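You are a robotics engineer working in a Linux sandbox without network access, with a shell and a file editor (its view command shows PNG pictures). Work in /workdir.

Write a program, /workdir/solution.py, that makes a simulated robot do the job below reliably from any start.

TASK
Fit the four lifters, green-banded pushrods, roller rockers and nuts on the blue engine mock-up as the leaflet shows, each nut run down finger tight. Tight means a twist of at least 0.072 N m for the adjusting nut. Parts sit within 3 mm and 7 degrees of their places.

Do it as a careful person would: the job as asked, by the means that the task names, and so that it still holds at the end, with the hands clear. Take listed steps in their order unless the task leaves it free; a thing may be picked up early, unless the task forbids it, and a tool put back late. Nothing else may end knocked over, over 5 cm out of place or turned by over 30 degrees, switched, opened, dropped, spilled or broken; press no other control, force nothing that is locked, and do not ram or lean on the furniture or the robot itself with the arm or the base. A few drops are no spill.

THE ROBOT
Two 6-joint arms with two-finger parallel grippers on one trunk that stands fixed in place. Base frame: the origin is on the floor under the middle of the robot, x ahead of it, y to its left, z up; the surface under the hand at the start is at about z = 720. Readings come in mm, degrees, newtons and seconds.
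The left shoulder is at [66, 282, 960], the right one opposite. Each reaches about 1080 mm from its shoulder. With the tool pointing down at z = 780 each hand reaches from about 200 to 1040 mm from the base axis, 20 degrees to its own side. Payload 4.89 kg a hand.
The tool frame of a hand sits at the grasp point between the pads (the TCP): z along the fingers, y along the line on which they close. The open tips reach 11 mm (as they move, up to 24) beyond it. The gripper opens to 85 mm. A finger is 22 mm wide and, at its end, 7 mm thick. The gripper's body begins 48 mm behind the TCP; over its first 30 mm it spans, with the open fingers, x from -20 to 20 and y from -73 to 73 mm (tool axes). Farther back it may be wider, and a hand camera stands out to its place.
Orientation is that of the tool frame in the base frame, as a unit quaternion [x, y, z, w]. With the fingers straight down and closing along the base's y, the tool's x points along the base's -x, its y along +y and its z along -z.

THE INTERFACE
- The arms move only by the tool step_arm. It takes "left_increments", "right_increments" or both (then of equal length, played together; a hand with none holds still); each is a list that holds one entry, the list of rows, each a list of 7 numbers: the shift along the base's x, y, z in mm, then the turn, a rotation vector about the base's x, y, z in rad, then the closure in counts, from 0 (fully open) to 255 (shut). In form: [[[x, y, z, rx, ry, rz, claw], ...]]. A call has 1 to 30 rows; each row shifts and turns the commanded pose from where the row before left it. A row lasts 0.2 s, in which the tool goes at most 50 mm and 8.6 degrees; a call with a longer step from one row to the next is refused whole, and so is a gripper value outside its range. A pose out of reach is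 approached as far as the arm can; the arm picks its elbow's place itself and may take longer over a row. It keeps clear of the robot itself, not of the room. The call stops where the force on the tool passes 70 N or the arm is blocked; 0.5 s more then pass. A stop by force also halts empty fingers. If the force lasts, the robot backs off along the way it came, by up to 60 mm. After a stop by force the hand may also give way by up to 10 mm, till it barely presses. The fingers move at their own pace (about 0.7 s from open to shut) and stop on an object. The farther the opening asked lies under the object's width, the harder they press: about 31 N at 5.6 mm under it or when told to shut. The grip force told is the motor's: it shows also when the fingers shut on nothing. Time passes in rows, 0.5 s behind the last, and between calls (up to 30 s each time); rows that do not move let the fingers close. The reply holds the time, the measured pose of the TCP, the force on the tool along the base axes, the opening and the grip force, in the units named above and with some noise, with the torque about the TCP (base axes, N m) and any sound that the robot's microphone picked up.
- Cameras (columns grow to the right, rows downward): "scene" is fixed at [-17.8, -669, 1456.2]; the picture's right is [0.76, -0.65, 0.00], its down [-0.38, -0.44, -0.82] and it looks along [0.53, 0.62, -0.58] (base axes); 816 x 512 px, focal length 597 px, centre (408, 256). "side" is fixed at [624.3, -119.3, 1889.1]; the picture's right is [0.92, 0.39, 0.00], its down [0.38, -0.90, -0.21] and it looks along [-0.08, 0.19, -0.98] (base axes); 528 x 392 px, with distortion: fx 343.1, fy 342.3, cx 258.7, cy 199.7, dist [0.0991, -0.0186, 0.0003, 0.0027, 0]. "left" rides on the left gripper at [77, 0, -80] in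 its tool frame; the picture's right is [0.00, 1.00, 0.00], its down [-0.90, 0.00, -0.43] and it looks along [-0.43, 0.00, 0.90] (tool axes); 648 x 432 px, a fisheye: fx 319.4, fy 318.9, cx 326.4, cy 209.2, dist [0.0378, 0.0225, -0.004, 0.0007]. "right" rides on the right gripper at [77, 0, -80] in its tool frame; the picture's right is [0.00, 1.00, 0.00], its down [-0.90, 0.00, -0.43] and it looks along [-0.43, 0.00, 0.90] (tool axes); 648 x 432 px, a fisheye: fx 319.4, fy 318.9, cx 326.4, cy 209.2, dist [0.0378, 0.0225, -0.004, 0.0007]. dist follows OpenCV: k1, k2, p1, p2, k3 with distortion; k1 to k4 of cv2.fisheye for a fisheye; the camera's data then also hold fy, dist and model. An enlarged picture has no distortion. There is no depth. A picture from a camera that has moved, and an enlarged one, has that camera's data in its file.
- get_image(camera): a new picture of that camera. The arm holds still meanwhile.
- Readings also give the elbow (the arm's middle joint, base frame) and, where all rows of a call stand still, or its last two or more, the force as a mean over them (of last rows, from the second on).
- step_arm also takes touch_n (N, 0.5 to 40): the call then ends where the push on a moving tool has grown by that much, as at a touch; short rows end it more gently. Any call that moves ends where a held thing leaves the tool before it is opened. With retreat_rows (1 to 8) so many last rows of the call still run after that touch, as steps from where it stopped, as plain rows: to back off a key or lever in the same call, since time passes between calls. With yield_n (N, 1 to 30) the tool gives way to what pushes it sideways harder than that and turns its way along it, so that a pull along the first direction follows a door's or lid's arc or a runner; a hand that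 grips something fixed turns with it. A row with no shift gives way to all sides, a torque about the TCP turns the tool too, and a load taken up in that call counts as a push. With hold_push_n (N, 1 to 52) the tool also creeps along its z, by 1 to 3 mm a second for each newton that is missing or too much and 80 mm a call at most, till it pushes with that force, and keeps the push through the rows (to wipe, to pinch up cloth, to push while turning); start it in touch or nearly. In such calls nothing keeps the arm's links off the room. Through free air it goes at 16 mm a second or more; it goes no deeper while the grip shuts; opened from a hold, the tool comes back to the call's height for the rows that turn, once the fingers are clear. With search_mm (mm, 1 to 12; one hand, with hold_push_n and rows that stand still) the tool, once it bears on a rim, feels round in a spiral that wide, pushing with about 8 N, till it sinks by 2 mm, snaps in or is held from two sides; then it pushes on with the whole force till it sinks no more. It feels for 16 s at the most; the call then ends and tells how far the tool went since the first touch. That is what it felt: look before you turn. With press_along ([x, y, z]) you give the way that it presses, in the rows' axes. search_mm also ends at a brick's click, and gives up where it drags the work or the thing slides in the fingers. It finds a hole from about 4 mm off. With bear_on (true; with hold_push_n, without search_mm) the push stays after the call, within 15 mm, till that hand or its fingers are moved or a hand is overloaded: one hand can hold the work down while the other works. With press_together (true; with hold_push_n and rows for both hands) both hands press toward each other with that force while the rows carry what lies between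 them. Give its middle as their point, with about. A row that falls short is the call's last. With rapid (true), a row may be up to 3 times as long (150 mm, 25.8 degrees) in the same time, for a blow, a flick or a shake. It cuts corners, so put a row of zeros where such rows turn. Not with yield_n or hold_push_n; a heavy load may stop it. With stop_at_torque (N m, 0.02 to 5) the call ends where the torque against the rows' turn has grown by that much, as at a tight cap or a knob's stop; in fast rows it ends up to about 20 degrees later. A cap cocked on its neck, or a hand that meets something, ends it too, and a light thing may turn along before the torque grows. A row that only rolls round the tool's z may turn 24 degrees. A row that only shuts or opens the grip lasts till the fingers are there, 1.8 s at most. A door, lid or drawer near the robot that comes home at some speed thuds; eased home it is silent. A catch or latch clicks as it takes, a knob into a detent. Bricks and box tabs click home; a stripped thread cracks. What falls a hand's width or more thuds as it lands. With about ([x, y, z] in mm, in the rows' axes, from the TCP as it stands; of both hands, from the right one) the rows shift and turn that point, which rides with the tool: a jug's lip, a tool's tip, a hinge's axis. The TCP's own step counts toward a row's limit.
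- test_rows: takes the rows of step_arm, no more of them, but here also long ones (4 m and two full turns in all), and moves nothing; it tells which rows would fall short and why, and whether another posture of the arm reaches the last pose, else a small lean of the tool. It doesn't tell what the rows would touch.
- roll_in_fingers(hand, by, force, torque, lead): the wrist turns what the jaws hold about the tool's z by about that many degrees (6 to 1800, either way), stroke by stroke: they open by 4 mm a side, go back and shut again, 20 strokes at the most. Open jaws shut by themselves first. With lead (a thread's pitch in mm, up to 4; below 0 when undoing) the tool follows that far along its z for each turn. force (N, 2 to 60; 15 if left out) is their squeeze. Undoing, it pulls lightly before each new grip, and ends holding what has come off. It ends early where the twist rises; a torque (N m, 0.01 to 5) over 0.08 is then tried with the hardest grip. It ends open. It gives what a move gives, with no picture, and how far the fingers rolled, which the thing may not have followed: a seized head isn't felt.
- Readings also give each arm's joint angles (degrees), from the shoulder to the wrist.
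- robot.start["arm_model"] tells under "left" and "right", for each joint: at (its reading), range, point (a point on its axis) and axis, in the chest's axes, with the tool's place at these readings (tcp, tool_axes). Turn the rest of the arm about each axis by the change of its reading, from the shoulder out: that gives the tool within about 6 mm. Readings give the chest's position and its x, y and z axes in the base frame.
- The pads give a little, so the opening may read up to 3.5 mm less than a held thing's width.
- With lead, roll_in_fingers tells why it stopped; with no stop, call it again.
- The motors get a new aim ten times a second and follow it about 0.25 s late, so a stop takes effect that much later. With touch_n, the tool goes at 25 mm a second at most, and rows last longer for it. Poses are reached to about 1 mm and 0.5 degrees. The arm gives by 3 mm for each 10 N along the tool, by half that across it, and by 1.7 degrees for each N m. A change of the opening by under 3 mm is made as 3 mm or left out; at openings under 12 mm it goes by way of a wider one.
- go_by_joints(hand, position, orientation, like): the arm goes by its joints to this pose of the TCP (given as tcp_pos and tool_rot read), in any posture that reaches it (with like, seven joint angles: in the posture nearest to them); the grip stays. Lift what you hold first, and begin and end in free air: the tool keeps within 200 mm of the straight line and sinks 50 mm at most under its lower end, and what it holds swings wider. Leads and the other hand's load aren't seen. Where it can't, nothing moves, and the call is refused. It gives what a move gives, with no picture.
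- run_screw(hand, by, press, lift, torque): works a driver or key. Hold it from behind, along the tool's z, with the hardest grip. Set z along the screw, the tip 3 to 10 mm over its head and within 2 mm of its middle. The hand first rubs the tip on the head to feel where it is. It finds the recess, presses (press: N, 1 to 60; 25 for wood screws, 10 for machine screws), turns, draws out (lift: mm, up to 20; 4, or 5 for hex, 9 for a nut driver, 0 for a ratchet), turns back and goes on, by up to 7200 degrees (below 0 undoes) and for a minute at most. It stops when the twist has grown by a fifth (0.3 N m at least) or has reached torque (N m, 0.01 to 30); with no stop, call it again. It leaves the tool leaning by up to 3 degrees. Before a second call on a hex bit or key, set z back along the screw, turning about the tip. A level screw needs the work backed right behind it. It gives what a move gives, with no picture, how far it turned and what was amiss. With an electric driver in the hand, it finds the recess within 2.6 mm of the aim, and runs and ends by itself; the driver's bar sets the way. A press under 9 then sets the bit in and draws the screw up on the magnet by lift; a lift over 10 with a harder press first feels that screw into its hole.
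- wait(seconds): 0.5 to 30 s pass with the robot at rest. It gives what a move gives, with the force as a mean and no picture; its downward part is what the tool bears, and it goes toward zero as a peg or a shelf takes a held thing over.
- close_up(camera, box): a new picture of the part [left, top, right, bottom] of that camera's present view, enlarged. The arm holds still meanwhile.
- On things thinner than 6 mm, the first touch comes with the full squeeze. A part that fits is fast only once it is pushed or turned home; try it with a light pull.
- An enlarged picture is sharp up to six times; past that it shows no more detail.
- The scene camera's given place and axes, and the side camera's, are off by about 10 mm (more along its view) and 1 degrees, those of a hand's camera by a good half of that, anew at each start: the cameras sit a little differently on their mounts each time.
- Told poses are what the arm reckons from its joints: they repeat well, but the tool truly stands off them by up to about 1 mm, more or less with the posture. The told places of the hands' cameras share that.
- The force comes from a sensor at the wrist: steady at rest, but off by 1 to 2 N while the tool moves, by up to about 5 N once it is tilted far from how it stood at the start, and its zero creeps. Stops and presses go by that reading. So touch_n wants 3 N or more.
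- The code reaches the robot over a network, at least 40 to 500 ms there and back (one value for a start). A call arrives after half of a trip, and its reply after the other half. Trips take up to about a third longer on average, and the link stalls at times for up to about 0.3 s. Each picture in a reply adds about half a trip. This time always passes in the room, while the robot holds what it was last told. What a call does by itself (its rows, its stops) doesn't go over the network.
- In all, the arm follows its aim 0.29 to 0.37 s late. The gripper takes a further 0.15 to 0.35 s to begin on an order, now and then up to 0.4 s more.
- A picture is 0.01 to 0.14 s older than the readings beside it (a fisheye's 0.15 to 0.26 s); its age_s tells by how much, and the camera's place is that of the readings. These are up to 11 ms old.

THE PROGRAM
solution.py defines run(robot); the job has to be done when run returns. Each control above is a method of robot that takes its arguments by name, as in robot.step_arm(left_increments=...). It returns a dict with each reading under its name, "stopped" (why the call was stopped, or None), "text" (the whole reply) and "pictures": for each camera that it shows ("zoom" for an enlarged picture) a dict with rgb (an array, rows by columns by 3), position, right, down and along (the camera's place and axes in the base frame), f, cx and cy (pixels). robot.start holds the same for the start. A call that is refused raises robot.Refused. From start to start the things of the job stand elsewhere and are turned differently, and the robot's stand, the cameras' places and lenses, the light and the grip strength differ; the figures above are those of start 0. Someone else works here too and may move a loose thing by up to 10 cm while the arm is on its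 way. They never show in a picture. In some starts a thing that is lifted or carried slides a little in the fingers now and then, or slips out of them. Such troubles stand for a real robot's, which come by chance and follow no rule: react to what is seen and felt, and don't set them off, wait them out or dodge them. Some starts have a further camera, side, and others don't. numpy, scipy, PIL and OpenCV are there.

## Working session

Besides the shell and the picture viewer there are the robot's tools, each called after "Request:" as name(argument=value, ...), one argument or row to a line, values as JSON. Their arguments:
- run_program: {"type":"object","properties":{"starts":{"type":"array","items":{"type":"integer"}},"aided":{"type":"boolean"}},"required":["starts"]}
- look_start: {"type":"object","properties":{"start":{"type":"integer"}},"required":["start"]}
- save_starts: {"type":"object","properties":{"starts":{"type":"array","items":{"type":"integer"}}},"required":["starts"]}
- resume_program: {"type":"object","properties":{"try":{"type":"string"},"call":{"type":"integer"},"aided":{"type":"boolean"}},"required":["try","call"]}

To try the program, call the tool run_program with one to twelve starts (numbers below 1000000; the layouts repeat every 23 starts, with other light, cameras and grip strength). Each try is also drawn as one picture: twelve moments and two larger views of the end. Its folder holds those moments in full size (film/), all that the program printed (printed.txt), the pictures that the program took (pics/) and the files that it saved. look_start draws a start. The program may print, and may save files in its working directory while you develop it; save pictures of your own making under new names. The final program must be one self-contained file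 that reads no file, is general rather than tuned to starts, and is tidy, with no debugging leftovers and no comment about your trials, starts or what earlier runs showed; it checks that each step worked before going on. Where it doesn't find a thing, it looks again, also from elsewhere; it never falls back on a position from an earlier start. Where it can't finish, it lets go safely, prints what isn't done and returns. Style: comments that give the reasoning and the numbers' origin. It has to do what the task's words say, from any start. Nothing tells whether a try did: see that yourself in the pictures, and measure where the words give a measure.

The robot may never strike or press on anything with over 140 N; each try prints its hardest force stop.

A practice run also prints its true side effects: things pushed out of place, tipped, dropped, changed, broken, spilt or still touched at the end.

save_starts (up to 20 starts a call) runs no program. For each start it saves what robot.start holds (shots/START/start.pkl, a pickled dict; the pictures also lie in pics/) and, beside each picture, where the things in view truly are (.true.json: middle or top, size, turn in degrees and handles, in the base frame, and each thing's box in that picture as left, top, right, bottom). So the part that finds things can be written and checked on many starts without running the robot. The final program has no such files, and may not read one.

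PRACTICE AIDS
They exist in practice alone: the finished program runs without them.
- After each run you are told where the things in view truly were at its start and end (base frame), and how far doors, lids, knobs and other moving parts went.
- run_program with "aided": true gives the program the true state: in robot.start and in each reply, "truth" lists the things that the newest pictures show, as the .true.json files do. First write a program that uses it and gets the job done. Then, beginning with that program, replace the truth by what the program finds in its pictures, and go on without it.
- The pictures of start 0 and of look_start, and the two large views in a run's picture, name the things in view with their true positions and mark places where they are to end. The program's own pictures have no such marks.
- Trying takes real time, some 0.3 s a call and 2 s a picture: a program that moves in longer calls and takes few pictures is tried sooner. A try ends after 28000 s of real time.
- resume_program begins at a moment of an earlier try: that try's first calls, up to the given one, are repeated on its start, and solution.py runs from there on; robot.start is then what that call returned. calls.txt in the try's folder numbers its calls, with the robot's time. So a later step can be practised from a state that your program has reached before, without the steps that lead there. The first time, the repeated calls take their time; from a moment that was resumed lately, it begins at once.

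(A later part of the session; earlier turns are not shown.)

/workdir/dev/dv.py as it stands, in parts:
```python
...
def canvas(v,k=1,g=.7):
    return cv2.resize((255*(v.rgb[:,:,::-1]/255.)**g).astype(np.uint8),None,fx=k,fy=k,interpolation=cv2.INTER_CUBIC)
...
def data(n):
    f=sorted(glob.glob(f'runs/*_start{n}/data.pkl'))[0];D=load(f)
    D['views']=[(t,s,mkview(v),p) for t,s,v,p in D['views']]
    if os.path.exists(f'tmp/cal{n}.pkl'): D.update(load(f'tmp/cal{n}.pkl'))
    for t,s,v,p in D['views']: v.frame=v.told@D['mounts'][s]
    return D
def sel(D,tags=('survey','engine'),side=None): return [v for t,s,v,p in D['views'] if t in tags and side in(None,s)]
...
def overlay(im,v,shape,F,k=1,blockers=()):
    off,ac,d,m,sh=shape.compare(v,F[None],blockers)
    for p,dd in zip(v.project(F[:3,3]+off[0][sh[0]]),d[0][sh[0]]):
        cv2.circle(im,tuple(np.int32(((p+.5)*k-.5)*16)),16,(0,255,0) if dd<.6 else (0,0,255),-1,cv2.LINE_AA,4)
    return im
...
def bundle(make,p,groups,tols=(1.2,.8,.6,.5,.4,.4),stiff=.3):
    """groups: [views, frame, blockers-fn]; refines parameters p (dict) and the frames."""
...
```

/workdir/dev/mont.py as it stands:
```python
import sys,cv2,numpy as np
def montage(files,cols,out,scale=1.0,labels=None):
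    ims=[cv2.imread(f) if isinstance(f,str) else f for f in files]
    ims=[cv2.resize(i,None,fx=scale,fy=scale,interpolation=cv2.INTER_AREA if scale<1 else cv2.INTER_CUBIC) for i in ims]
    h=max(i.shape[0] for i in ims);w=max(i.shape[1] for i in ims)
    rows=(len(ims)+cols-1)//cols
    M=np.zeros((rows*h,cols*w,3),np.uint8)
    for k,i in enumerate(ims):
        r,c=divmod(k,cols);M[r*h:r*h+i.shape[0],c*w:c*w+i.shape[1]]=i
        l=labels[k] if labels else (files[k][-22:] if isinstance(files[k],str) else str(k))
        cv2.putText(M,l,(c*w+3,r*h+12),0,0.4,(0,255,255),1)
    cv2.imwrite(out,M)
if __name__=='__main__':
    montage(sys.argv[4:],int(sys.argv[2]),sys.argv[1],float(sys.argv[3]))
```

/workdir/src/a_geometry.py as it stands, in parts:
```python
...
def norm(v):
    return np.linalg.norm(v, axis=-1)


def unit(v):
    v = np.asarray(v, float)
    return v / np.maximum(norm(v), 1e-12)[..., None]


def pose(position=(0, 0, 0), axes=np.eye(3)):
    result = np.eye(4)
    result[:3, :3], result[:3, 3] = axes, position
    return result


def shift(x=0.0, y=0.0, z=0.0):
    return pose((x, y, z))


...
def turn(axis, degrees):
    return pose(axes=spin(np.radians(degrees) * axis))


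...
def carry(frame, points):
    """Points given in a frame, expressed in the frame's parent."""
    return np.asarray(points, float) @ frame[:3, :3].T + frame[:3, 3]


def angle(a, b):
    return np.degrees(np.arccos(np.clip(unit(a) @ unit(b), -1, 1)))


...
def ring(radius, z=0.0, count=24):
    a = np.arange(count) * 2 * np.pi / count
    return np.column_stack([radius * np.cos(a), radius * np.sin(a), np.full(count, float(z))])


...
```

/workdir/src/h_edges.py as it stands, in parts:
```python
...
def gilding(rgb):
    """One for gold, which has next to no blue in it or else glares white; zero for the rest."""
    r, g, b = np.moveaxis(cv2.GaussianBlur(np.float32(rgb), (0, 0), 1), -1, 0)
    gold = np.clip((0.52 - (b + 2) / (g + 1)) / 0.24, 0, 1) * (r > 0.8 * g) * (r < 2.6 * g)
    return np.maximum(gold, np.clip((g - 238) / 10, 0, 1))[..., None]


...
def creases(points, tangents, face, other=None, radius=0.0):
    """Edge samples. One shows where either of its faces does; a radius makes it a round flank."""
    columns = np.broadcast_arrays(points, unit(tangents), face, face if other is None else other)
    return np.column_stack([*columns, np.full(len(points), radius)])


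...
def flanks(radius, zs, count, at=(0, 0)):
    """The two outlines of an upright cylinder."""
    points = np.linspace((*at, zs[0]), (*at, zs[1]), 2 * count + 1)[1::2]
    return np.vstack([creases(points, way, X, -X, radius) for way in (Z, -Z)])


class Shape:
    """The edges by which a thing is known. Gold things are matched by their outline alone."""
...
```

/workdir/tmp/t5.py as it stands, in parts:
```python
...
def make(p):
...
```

View /workdir/tmp/a.png

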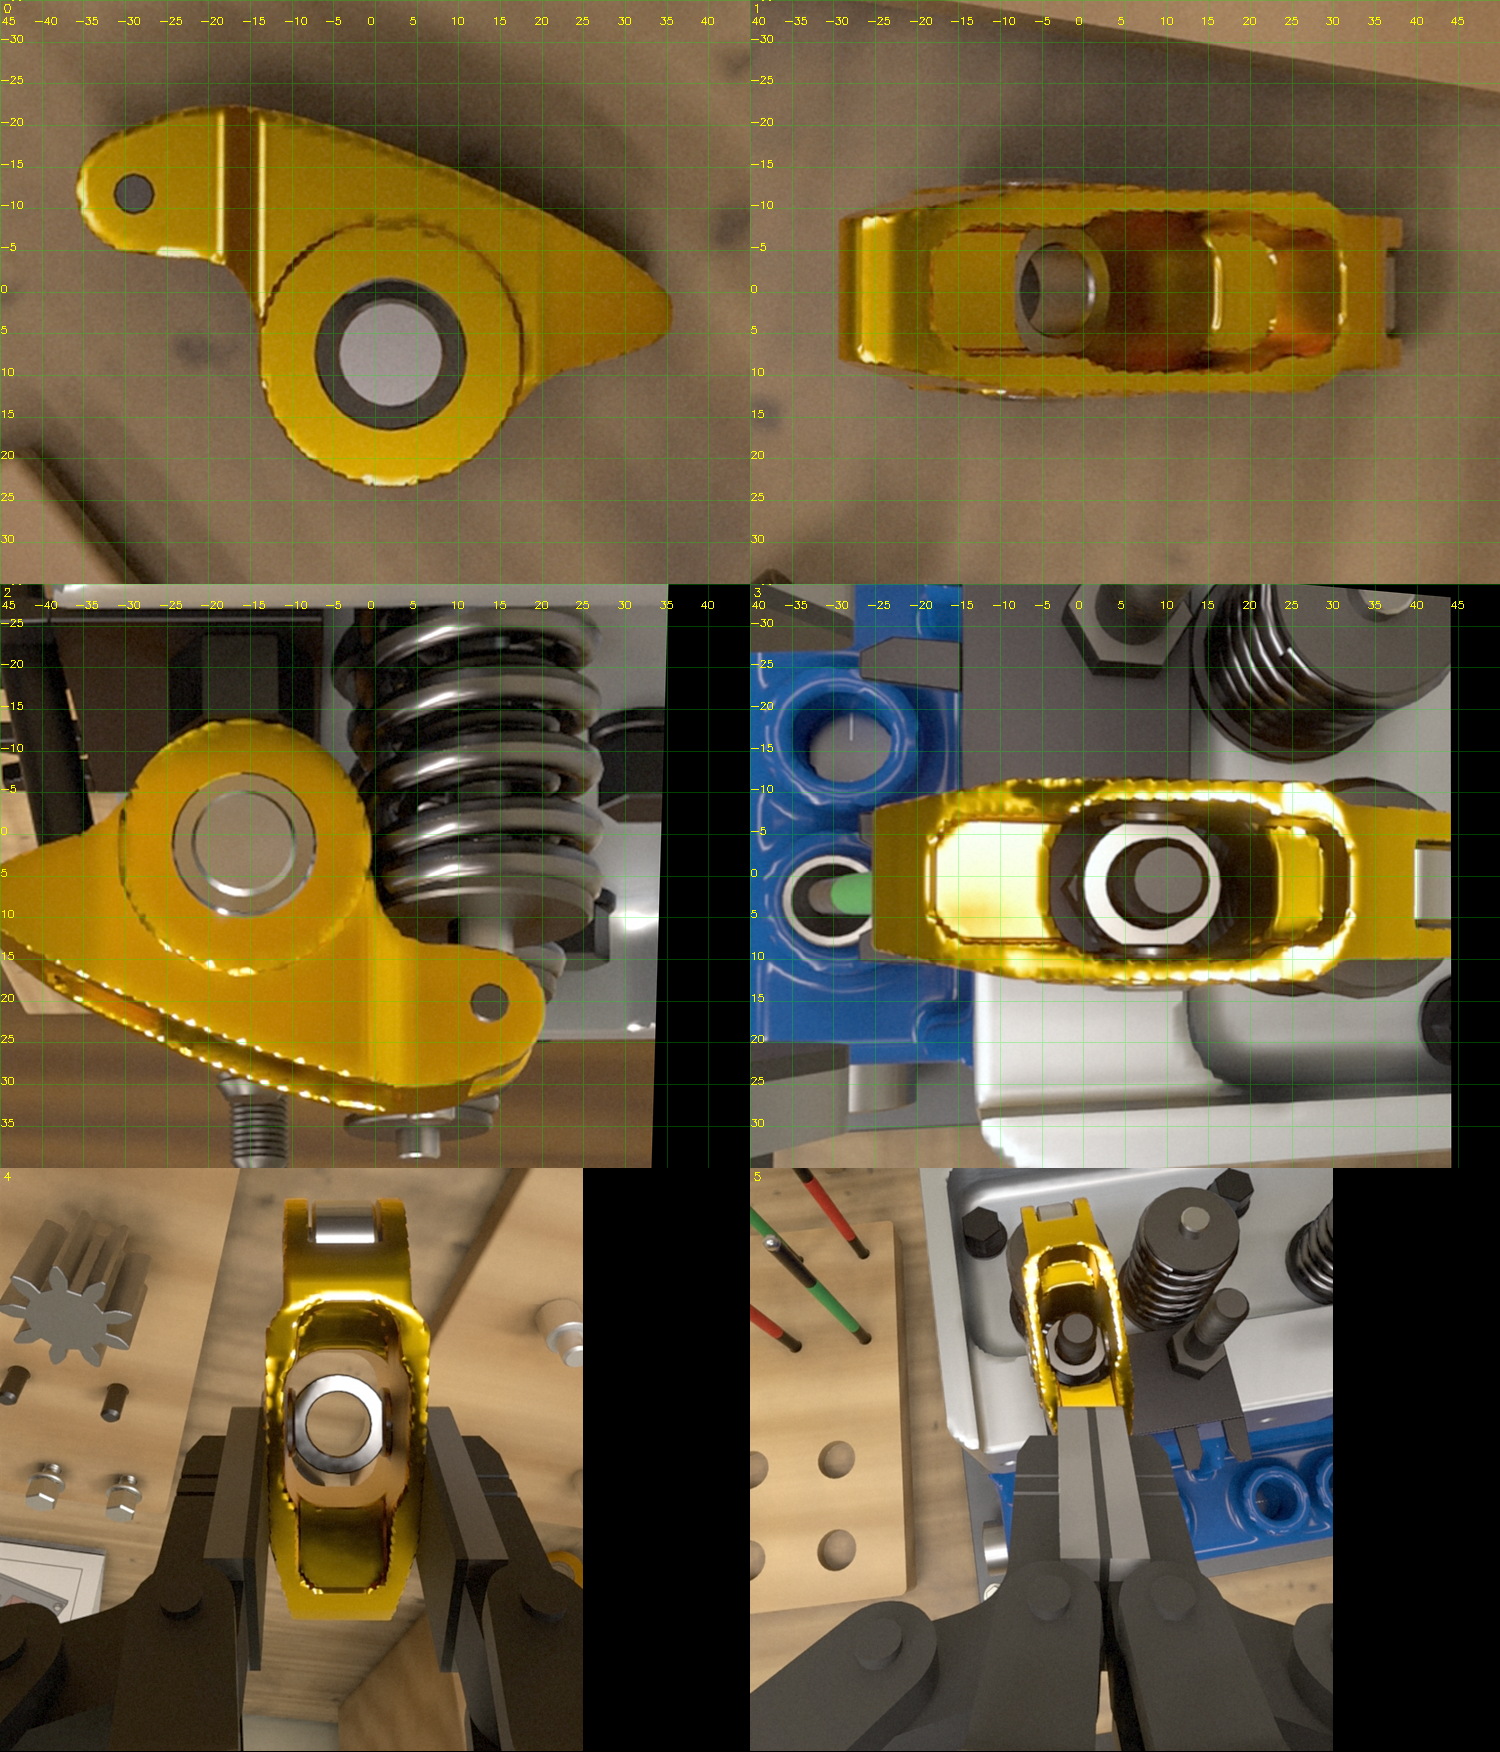

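```bash
cd /workdir && cat > tmp/t8.py <<'E'
exec(open('dev/dv.py').read())
def prism(profile,spacing=None,counts=None):
    P=np.asarray(profile,float);Q=np.roll(P,-1,0);out=unit(np.cross(Q-P,Y)*(1,0,1));E=[]
    for i,(a,b,n,m) in enumerate(zip(P,Q,out,np.roll(out,1,0))):
        for s in(1,-1):
            f=(1,s,1);k=counts[i];E.append(creases((a+np.outer((np.arange(k)+.5)/k,b-a))*f,(b-a)*f,n,s*Y))
        if (b-a)@m<0: E.append(creases(a*np.array([[1,.6,1],[1,-.6,1]]),Y,n,m))
    return np.vstack(E)
PR=np.array([(-33.8,7.7,6.5),(-33.8,7.7,3),(-21,10,-1.5),(-14,12,-7),(-9,12,-12.9),(-3,12,-15.5),(3,12,-15.5),(9,12,-12.9),(14,12,-7),(15.8,12,0),(17,11,7),(21,9,11),(31,9,12.3),(36,9,14.3),(38,9,19.3),(35,9,25.3),(27,9,28.8),(20,9,29.8),(14,11.5,29.2),(-8,11.5,21.8),(-28,8.7,12)])
CN=np.maximum(1,np.round(norm(PR-np.roll(PR,-1,0))/5)).astype(int)
def rocker(p):
    P=np.array([[p[f'{a}{i}'] for a in 'xyz'] for i in range(len(PR))]);caps=[]
    for s in(1,-1):
        o=ring(1,0,10)[:,[0,2,1]];caps.append(creases(o*p['r']+s*p['y']*Y,np.cross(Y,o),s*Y,0*Y))
    return Shape(prism(P,counts=CN),*caps,channels=gilding)
prk={f'{a}{i}':v for i,r in enumerate(PR) for a,v in zip('xyz',r)}|dict(r=9,y=12.3)
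def lifter(p):
    q=type('q',(),p)
    return Shape(rim(q.c,25,20),rim(q.t,25,20,Z,True),rim(q.f,-25,16,-Z,True),flanks(q.r,(0,24),6),flanks(q.r,(-24,-10),4),rim(q.g0,q.z0,14,0*Z,True),rim(q.g1,q.z1,14,0*Z,True))
pl=dict(c=9,t=10.8,f=10.8,r=11,g0=10.5,z0=-9,g1=10.5,z1=-1)
def nut(p):
    q=type('q',(),p);c=ring(1,0,6);n=unit(c+np.roll(c,-1,0))
    return Shape(flanks(q.r,(-20,7),8),rim(q.f,-21,14,-Z,True),rim(q.h,-21,8,-Z),rim(q.s,q.zs,10,Z,True),
      *[creases(c*q.c+z*Z,Z,n,np.roll(n,1,0)) for z in(11,14,17)],creases(n*q.a0+q.z0*Z,np.cross(Z,n),n),creases(n*q.a1+q.z1*Z,np.cross(Z,n),n,Z),rim(q.g,q.zg,10,0*Z,True))
pn=dict(r=7.5,f=7.3,h=5.5,s=5.2,zs=21,c=9.1,a0=8,z0=8.5,a1=8,z1=19,g=7.5,zg=7.3)
def guess(t):
    c=pose(t['centre'])
    if 'rocker' in t['name']:
        if t['tilt']==45: return [c@turn(Z,t['yaw']+180)@turn(Y,45)@shift(-2.3,0,-7.3)]
        return [c@pose(axes=R)@shift(-2.3,0,-7.3) for R in Rotation.random(300,random_state=0).as_matrix()]
    if t['tilt']<5: return [c]
    return [c@turn(Z,t['yaw']-90+d)@turn(Y,t['tilt'])@turn(Z,r) for r in(0,30) for d in range(0,360,20)]
if __name__=='__main__':
  for kind,make,p in(('lifter',lifter,pl),('nut',nut,pn),('rocker',rocker,prk)):
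    G=[];S=make(p);ims=[];lab=[]
    for n in (1,2,3,4,5) if kind!='lifter' else NS:
        D=data(n)
        for i,t in enumerate(D['parts']):
            if kind in t['name'] and (kind!='lifter' or t['tilt']>5 or n<4):
                V=sel(D,(f'part{i}',));t0=time.time();F,sc=S.fit(V,guess(t));t0=time.time()-t0
                mid=carry(F,(2.3,0,7.3)) if kind=='rocker' else F[:3,3]
                print(n,i,kind,t['tilt'],round(angle(F[:3,2],Z)),mid-t['centre'],round(sc,2),round(t0,1))
                if sc>.45: G.append([V,F,lambda F:()])
                if len(ims)<8 and i%2: ims+=[overlay(canvas(V[1]),V[1],S,F)]
    bundle(make,p,G);montage(ims,4,f'tmp/{kind}.png',.7)
E
python tmp/t8.py
```

```text
1 8 lifter 0 0 [ 0.52 -0.14 -0.49] 0.85 0.2
1 9 lifter 0 2 [ 1.26 -0.1  -0.43] 0.77 0.2
1 10 lifter 0 1 [ 0.66 -0.29 -0.17] 0.74 0.2
1 11 lifter 0 0 [ 0.34 -0.1  -0.89] 0.85 0.2
2 8 lifter 90 91 [ 0.79 -0.08 -0.17] 0.71 0.3
2 9 lifter 0 1 [ 1.2  -0.02 -0.37] 0.84 0.2
2 10 lifter 0 1 [ 1.46  0.32 -0.06] 0.7 0.2
2 11 lifter 0 0 [ 0.84  0.59 -0.02] 0.75 0.2
3 8 lifter 0 0 [ 0.21  0.67 -1.  ] 0.84 0.2
3 9 lifter 0 0 [ 0.68 -0.43 -0.46] 0.77 0.3
3 10 lifter 0 0 [ 0.76 -0.44 -1.13] 0.86 0.2
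3 11 lifter 0 1 [ 1.14 -0.27 -0.34] 0.82 0.2
7 9 lifter 16 17 [ 1.06  0.78 -1.15] 0.58 0.3
9 8 lifter 90 93 [-0.34 -0.44 -0.16] 0.67 0.3
9 9 lifter 18 18 [-0.95 -0.31  0.95] 0.78 0.3
10 9 lifter 75 84 [-1.58  0.65 -0.31] 0.6 0.3
13 8 lifter 90 92 [-0.5  -0.47 -0.12] 0.67 0.3
18 8 lifter 90 90 [-0.42 -0.18  0.42] 0.71 0.3
1.2 0.847 0.8 0.804 0.6 0.762 0.5 0.733 0.4 0.692 0.4 0.698 {'c': 8.9, 't': 10.74, 'f': 10.83, 'r': 10.98, 'g0': 10.92, 'z0': -8.3, 'g1': 10.88, 'z1': 1.42}
1 3 nut 90 92 [ 1.58  0.46 -1.32] 0.84 0.3
1 4 nut 90 87 [0.79 0.4  0.67] 0.85 0.2
1 5 nut 90 90 [ 1.47  1.27 -1.25] 0.87 0.3
1 7 nut 105 106 [ 1.34  0.39 -1.28] 0.83 0.3
2 0 nut 90 91 [ 0.14 -0.16  0.39] 0.84 0.2
2 2 nut 90 90 [ 0.27 -0.05 -0.27] 0.86 0.2
2 3 nut 90 91 [-0.07  0.42 -0.49] 0.83 0.2
2 5 nut 90 91 [ 0.74 -0.03  0.05] 0.85 0.2
3 2 nut 90 90 [0.56 0.58 0.04] 0.84 0.2
3 3 nut 90 89 [ 0.63 -0.32  0.04] 0.87 0.2
3 4 nut 90 88 [0.75 0.19 0.07] 0.89 0.2
3 5 nut 104 104 [0.23 0.11 0.9 ] 0.88 0.2
4 1 nut 90 91 [ 0.21 -0.49  0.61] 0.83 0.2
4 2 nut 90 91 [ 0.42 -0.63  0.27] 0.85 0.3
4 5 nut 90 90 [-0.75  0.37  0.85] 0.79 0.2
4 7 nut 107 102 [ 0.11  1.39 -0.01] 0.81 0.3
5 1 nut 90 90 [-0.   -0.5  -0.29] 0.88 0.2
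5 2 nut 90 92 [-0.54 -1.3  -0.5 ] 0.86 0.2
5 6 nut 90 91 [ 0.45 -0.29  0.23] 0.88 0.3
5 7 nut 90 91 [-1.04 -0.39  0.64] 0.84 0.3
1.2 0.94 0.8 0.925 0.6 0.895 0.5 0.869 0.4 0.828 0.4 0.827 {'r': 7.68, 'f': 7.37, 'h': 5.92, 's': 5.04, 'zs': 20.76, 'c': 9.16, 'a0': 7.9, 'z0': 6.92, 'a1': 7.59, 'z1': 18.98, 'g': 8.15, 'zg': 6.87}
1 0 rocker 45 43 [-0.36  0.39 -3.56] 0.37 0.2
1 1 rocker 45 38 [-0.05 -0.68 -0.73] 0.31 0.2
1 2 rocker 45 46 [0.23 0.34 0.73] 0.25 0.2
1 6 rocker 45 33 [ 0.22  1.32 -2.06] 0.34 0.2
2 1 rocker 45 45 [-0.1  -0.23 -0.5 ] 0.3 0.2
2 4 rocker 26 27 [ 0.33 -0.6   0.39] 0.46 0.6
2 6 rocker 46 79 [1.03 0.11 0.83] 0.47 0.5
2 7 rocker 45 42 [-0.24 -0.01  1.33] 0.34 0.2
3 0 rocker 81 89 [ 1.55  1.72 -1.21] 0.42 0.6
3 1 rocker 45 39 [-3.61 -1.07 -1.91] 0.3 0.2
3 6 rocker 45 52 [-1.22  0.92  2.45] 0.26 0.2
3 7 rocker 45 32 [ 5.34  4.05 -0.26] 0.35 0.2
4 0 rocker 45 38 [1.74 0.7  3.11] 0.34 0.2
4 3 rocker 90 89 [1.66 0.65 2.17] 0.44 0.5
4 4 rocker 45 38 [-0.36 -0.87  0.04] 0.29 0.2
4 6 rocker 45 40 [-0.01 -0.44  1.3 ] 0.41 0.2
5 0 rocker 90 93 [-2.73  0.19 -0.98] 0.42 0.5
5 3 rocker 45 37 [ 0.28 -0.91  0.04] 0.42 0.2
5 4 rocker 45 21 [1.3  3.55 9.86] 0.39 0.2
5 5 rocker 71 73 [-4.06 -3.54  3.33] 0.4 0.6
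1.2 0.672 0.8 0.566 0.6 0.5 0.5 0.441 0.4 0.387 0.4 0.388 {'x0': -33.96, 'y0': 7.21, 'z0': 6.33, 'x1': -34.24, 'y1': 7.2, 'z1': 2.91, 'x2': -21.11, 'y2': 10.31, 'z2': -1.5, 'x3': -14.42, 'y3': 12.34, 'z3': -7.64, 'x4': -9.43, 'y4': 13.73, 'z4': -13.21, 'x5': -2.82, 'y5': 12.22, 'z5': -15.62, 'x6': 3.0, 'y6': 11.46, 'z6': -16.1, 'x7': 9.87, 'y7': 12.57, 'z7': -13.84, 'x8': 14.83, 'y8': 12.57, 'z8': -7.7, 'x9': 15.76, 'y9': 11.83, 'z9': -0.03, 'x10': 17.74, 'y10': 11.51, 'z10': 6.77, 'x11': 21.86, 'y11': 8.01, 'z11': 10.58, 'x12': 30.96, 'y12': 9.93, 'z12': 11.86, 'x13': 36.14, 'y13': 7.77, 'z13': 13.72, 'x14': 38.43, 'y14': 9.4, 'z14': 19.45, 'x15': 35.94, 'y15': 10.19, 'z15': 26.59, 'x16': 27.37, 'y16': 9.08, 'z16': 30.07, 'x17': 20.39, 'y17': 8.47, 'z17': 30.24, 'x18': 14.43, 'y18': 10.63, 'z18': 29.23, 'x19': -7.63, 'y19': 10.74, 'z19': 20.98, 'x20': -27.43, 'y20': 8.91, 'z20': 10.91, 'r': 7.82, 'y': 12.39}
```

```bash
cd /workdir && sed -i 's/np.cross(Q-P,Y)/np.cross(Y,Q-P)/; s/in(('"'"'lifter'"'"',lifter,pl),('"'"'nut'"'"',nut,pn),('"'"'rocker'"'"',rocker,prk))/in[("rocker",rocker,prk)]/' tmp/t8.py && cat >> tmp/t8.py <<'E'
    montage([np.uint8(np.repeat(gilding(g[0][1].rgb),3,2)*255) for g in G[:16]],8,'tmp/b.png',.35)
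    cv2.imwrite('tmp/a.png',np.vstack([cv2.imread('tmp/rocker.png')[:,:1800],cv2.imread('tmp/b.png')[:,:1800]]))
E
python tmp/t8.py
```

```text
1 0 rocker 45 44 [ 0.01 -0.85 -0.42] 0.59 0.2
1 1 rocker 45 43 [ 0.62 -0.77 -1.85] 0.61 0.2
1 2 rocker 45 44 [ 0.88  0.18 -0.21] 0.62 0.2
1 6 rocker 45 44 [ 0.81 -0.07 -3.04] 0.6 0.2
2 1 rocker 45 45 [0.51 0.12 0.49] 0.56 0.2
2 4 rocker 26 25 [-0.48 -1.28  1.72] 0.7 0.6
2 6 rocker 46 46 [ 0.38 -0.43  0.53] 0.65 0.6
2 7 rocker 45 44 [ 0.39  0.04 -0.94] 0.64 0.2
3 0 rocker 81 83 [0.73 0.6  0.42] 0.71 0.5
3 1 rocker 45 46 [-0.5  -1.08  3.45] 0.52 0.2
3 6 rocker 45 42 [-0.11 -0.01 -0.13] 0.51 0.2
3 7 rocker 45 44 [ 1.31 -0.21  1.19] 0.55 0.2
4 0 rocker 45 45 [ 1.41 -0.08  0.21] 0.55 0.2
4 3 rocker 90 91 [-0.06 -0.45  1.8 ] 0.78 0.8
4 4 rocker 45 44 [ 0.01  0.31 -0.08] 0.52 0.2
4 6 rocker 45 45 [-0.45  0.88  2.  ] 0.64 0.2
5 0 rocker 90 88 [ 0.49 -0.79  1.04] 0.75 0.6
5 3 rocker 45 44 [-0.09  0.02 -0.47] 0.63 0.2
5 4 rocker 45 43 [-0.2  -0.8   0.27] 0.5 0.2
5 5 rocker 71 69 [ 0.23 -0.24  0.7 ] 0.76 0.6
1.2 0.811 0.8 0.76 0.6 0.714 0.5 0.694 0.4 0.659 0.4 0.683 {'x0': -34.16, 'y0': 8.68, 'z0': 6.74, 'x1': -33.82, 'y1': 8.97, 'z1': 2.79, 'x2': -20.6, 'y2': 10.58, 'z2': -2.77, 'x3': -14.54, 'y3': 11.97, 'z3': -6.93, 'x4': -9.84, 'y4': 12.71, 'z4': -12.65, 'x5': -3.16, 'y5': 12.4, 'z5': -16.05, 'x6': 3.06, 'y6': 12.55, 'z6': -15.7, 'x7': 9.33, 'y7': 12.23, 'z7': -13.48, 'x8': 14.58, 'y8': 12.48, 'z8': -7.19, 'x9': 15.94, 'y9': 12.92, 'z9': -0.05, 'x10': 16.41, 'y10': 11.61, 'z10': 7.33, 'x11': 20.93, 'y11': 9.52, 'z11': 11.09, 'x12': 31.17, 'y12': 9.4, 'z12': 11.97, 'x13': 36.03, 'y13': 9.27, 'z13': 13.82, 'x14': 38.44, 'y14': 9.4, 'z14': 19.73, 'x15': 35.5, 'y15': 9.53, 'z15': 25.65, 'x16': 27.12, 'y16': 9.36, 'z16': 29.04, 'x17': 20.44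, 'y17': 9.76, 'z17': 30.24, 'x18': 14.41, 'y18': 12.07, 'z18': 29.78, 'x19': -8.9, 'y19': 12.45, 'z19': 21.71, 'x20': -28.07, 'y20': 10.27, 'z20': 12.57, 'r': 8.92, 'y': 13.05}
```

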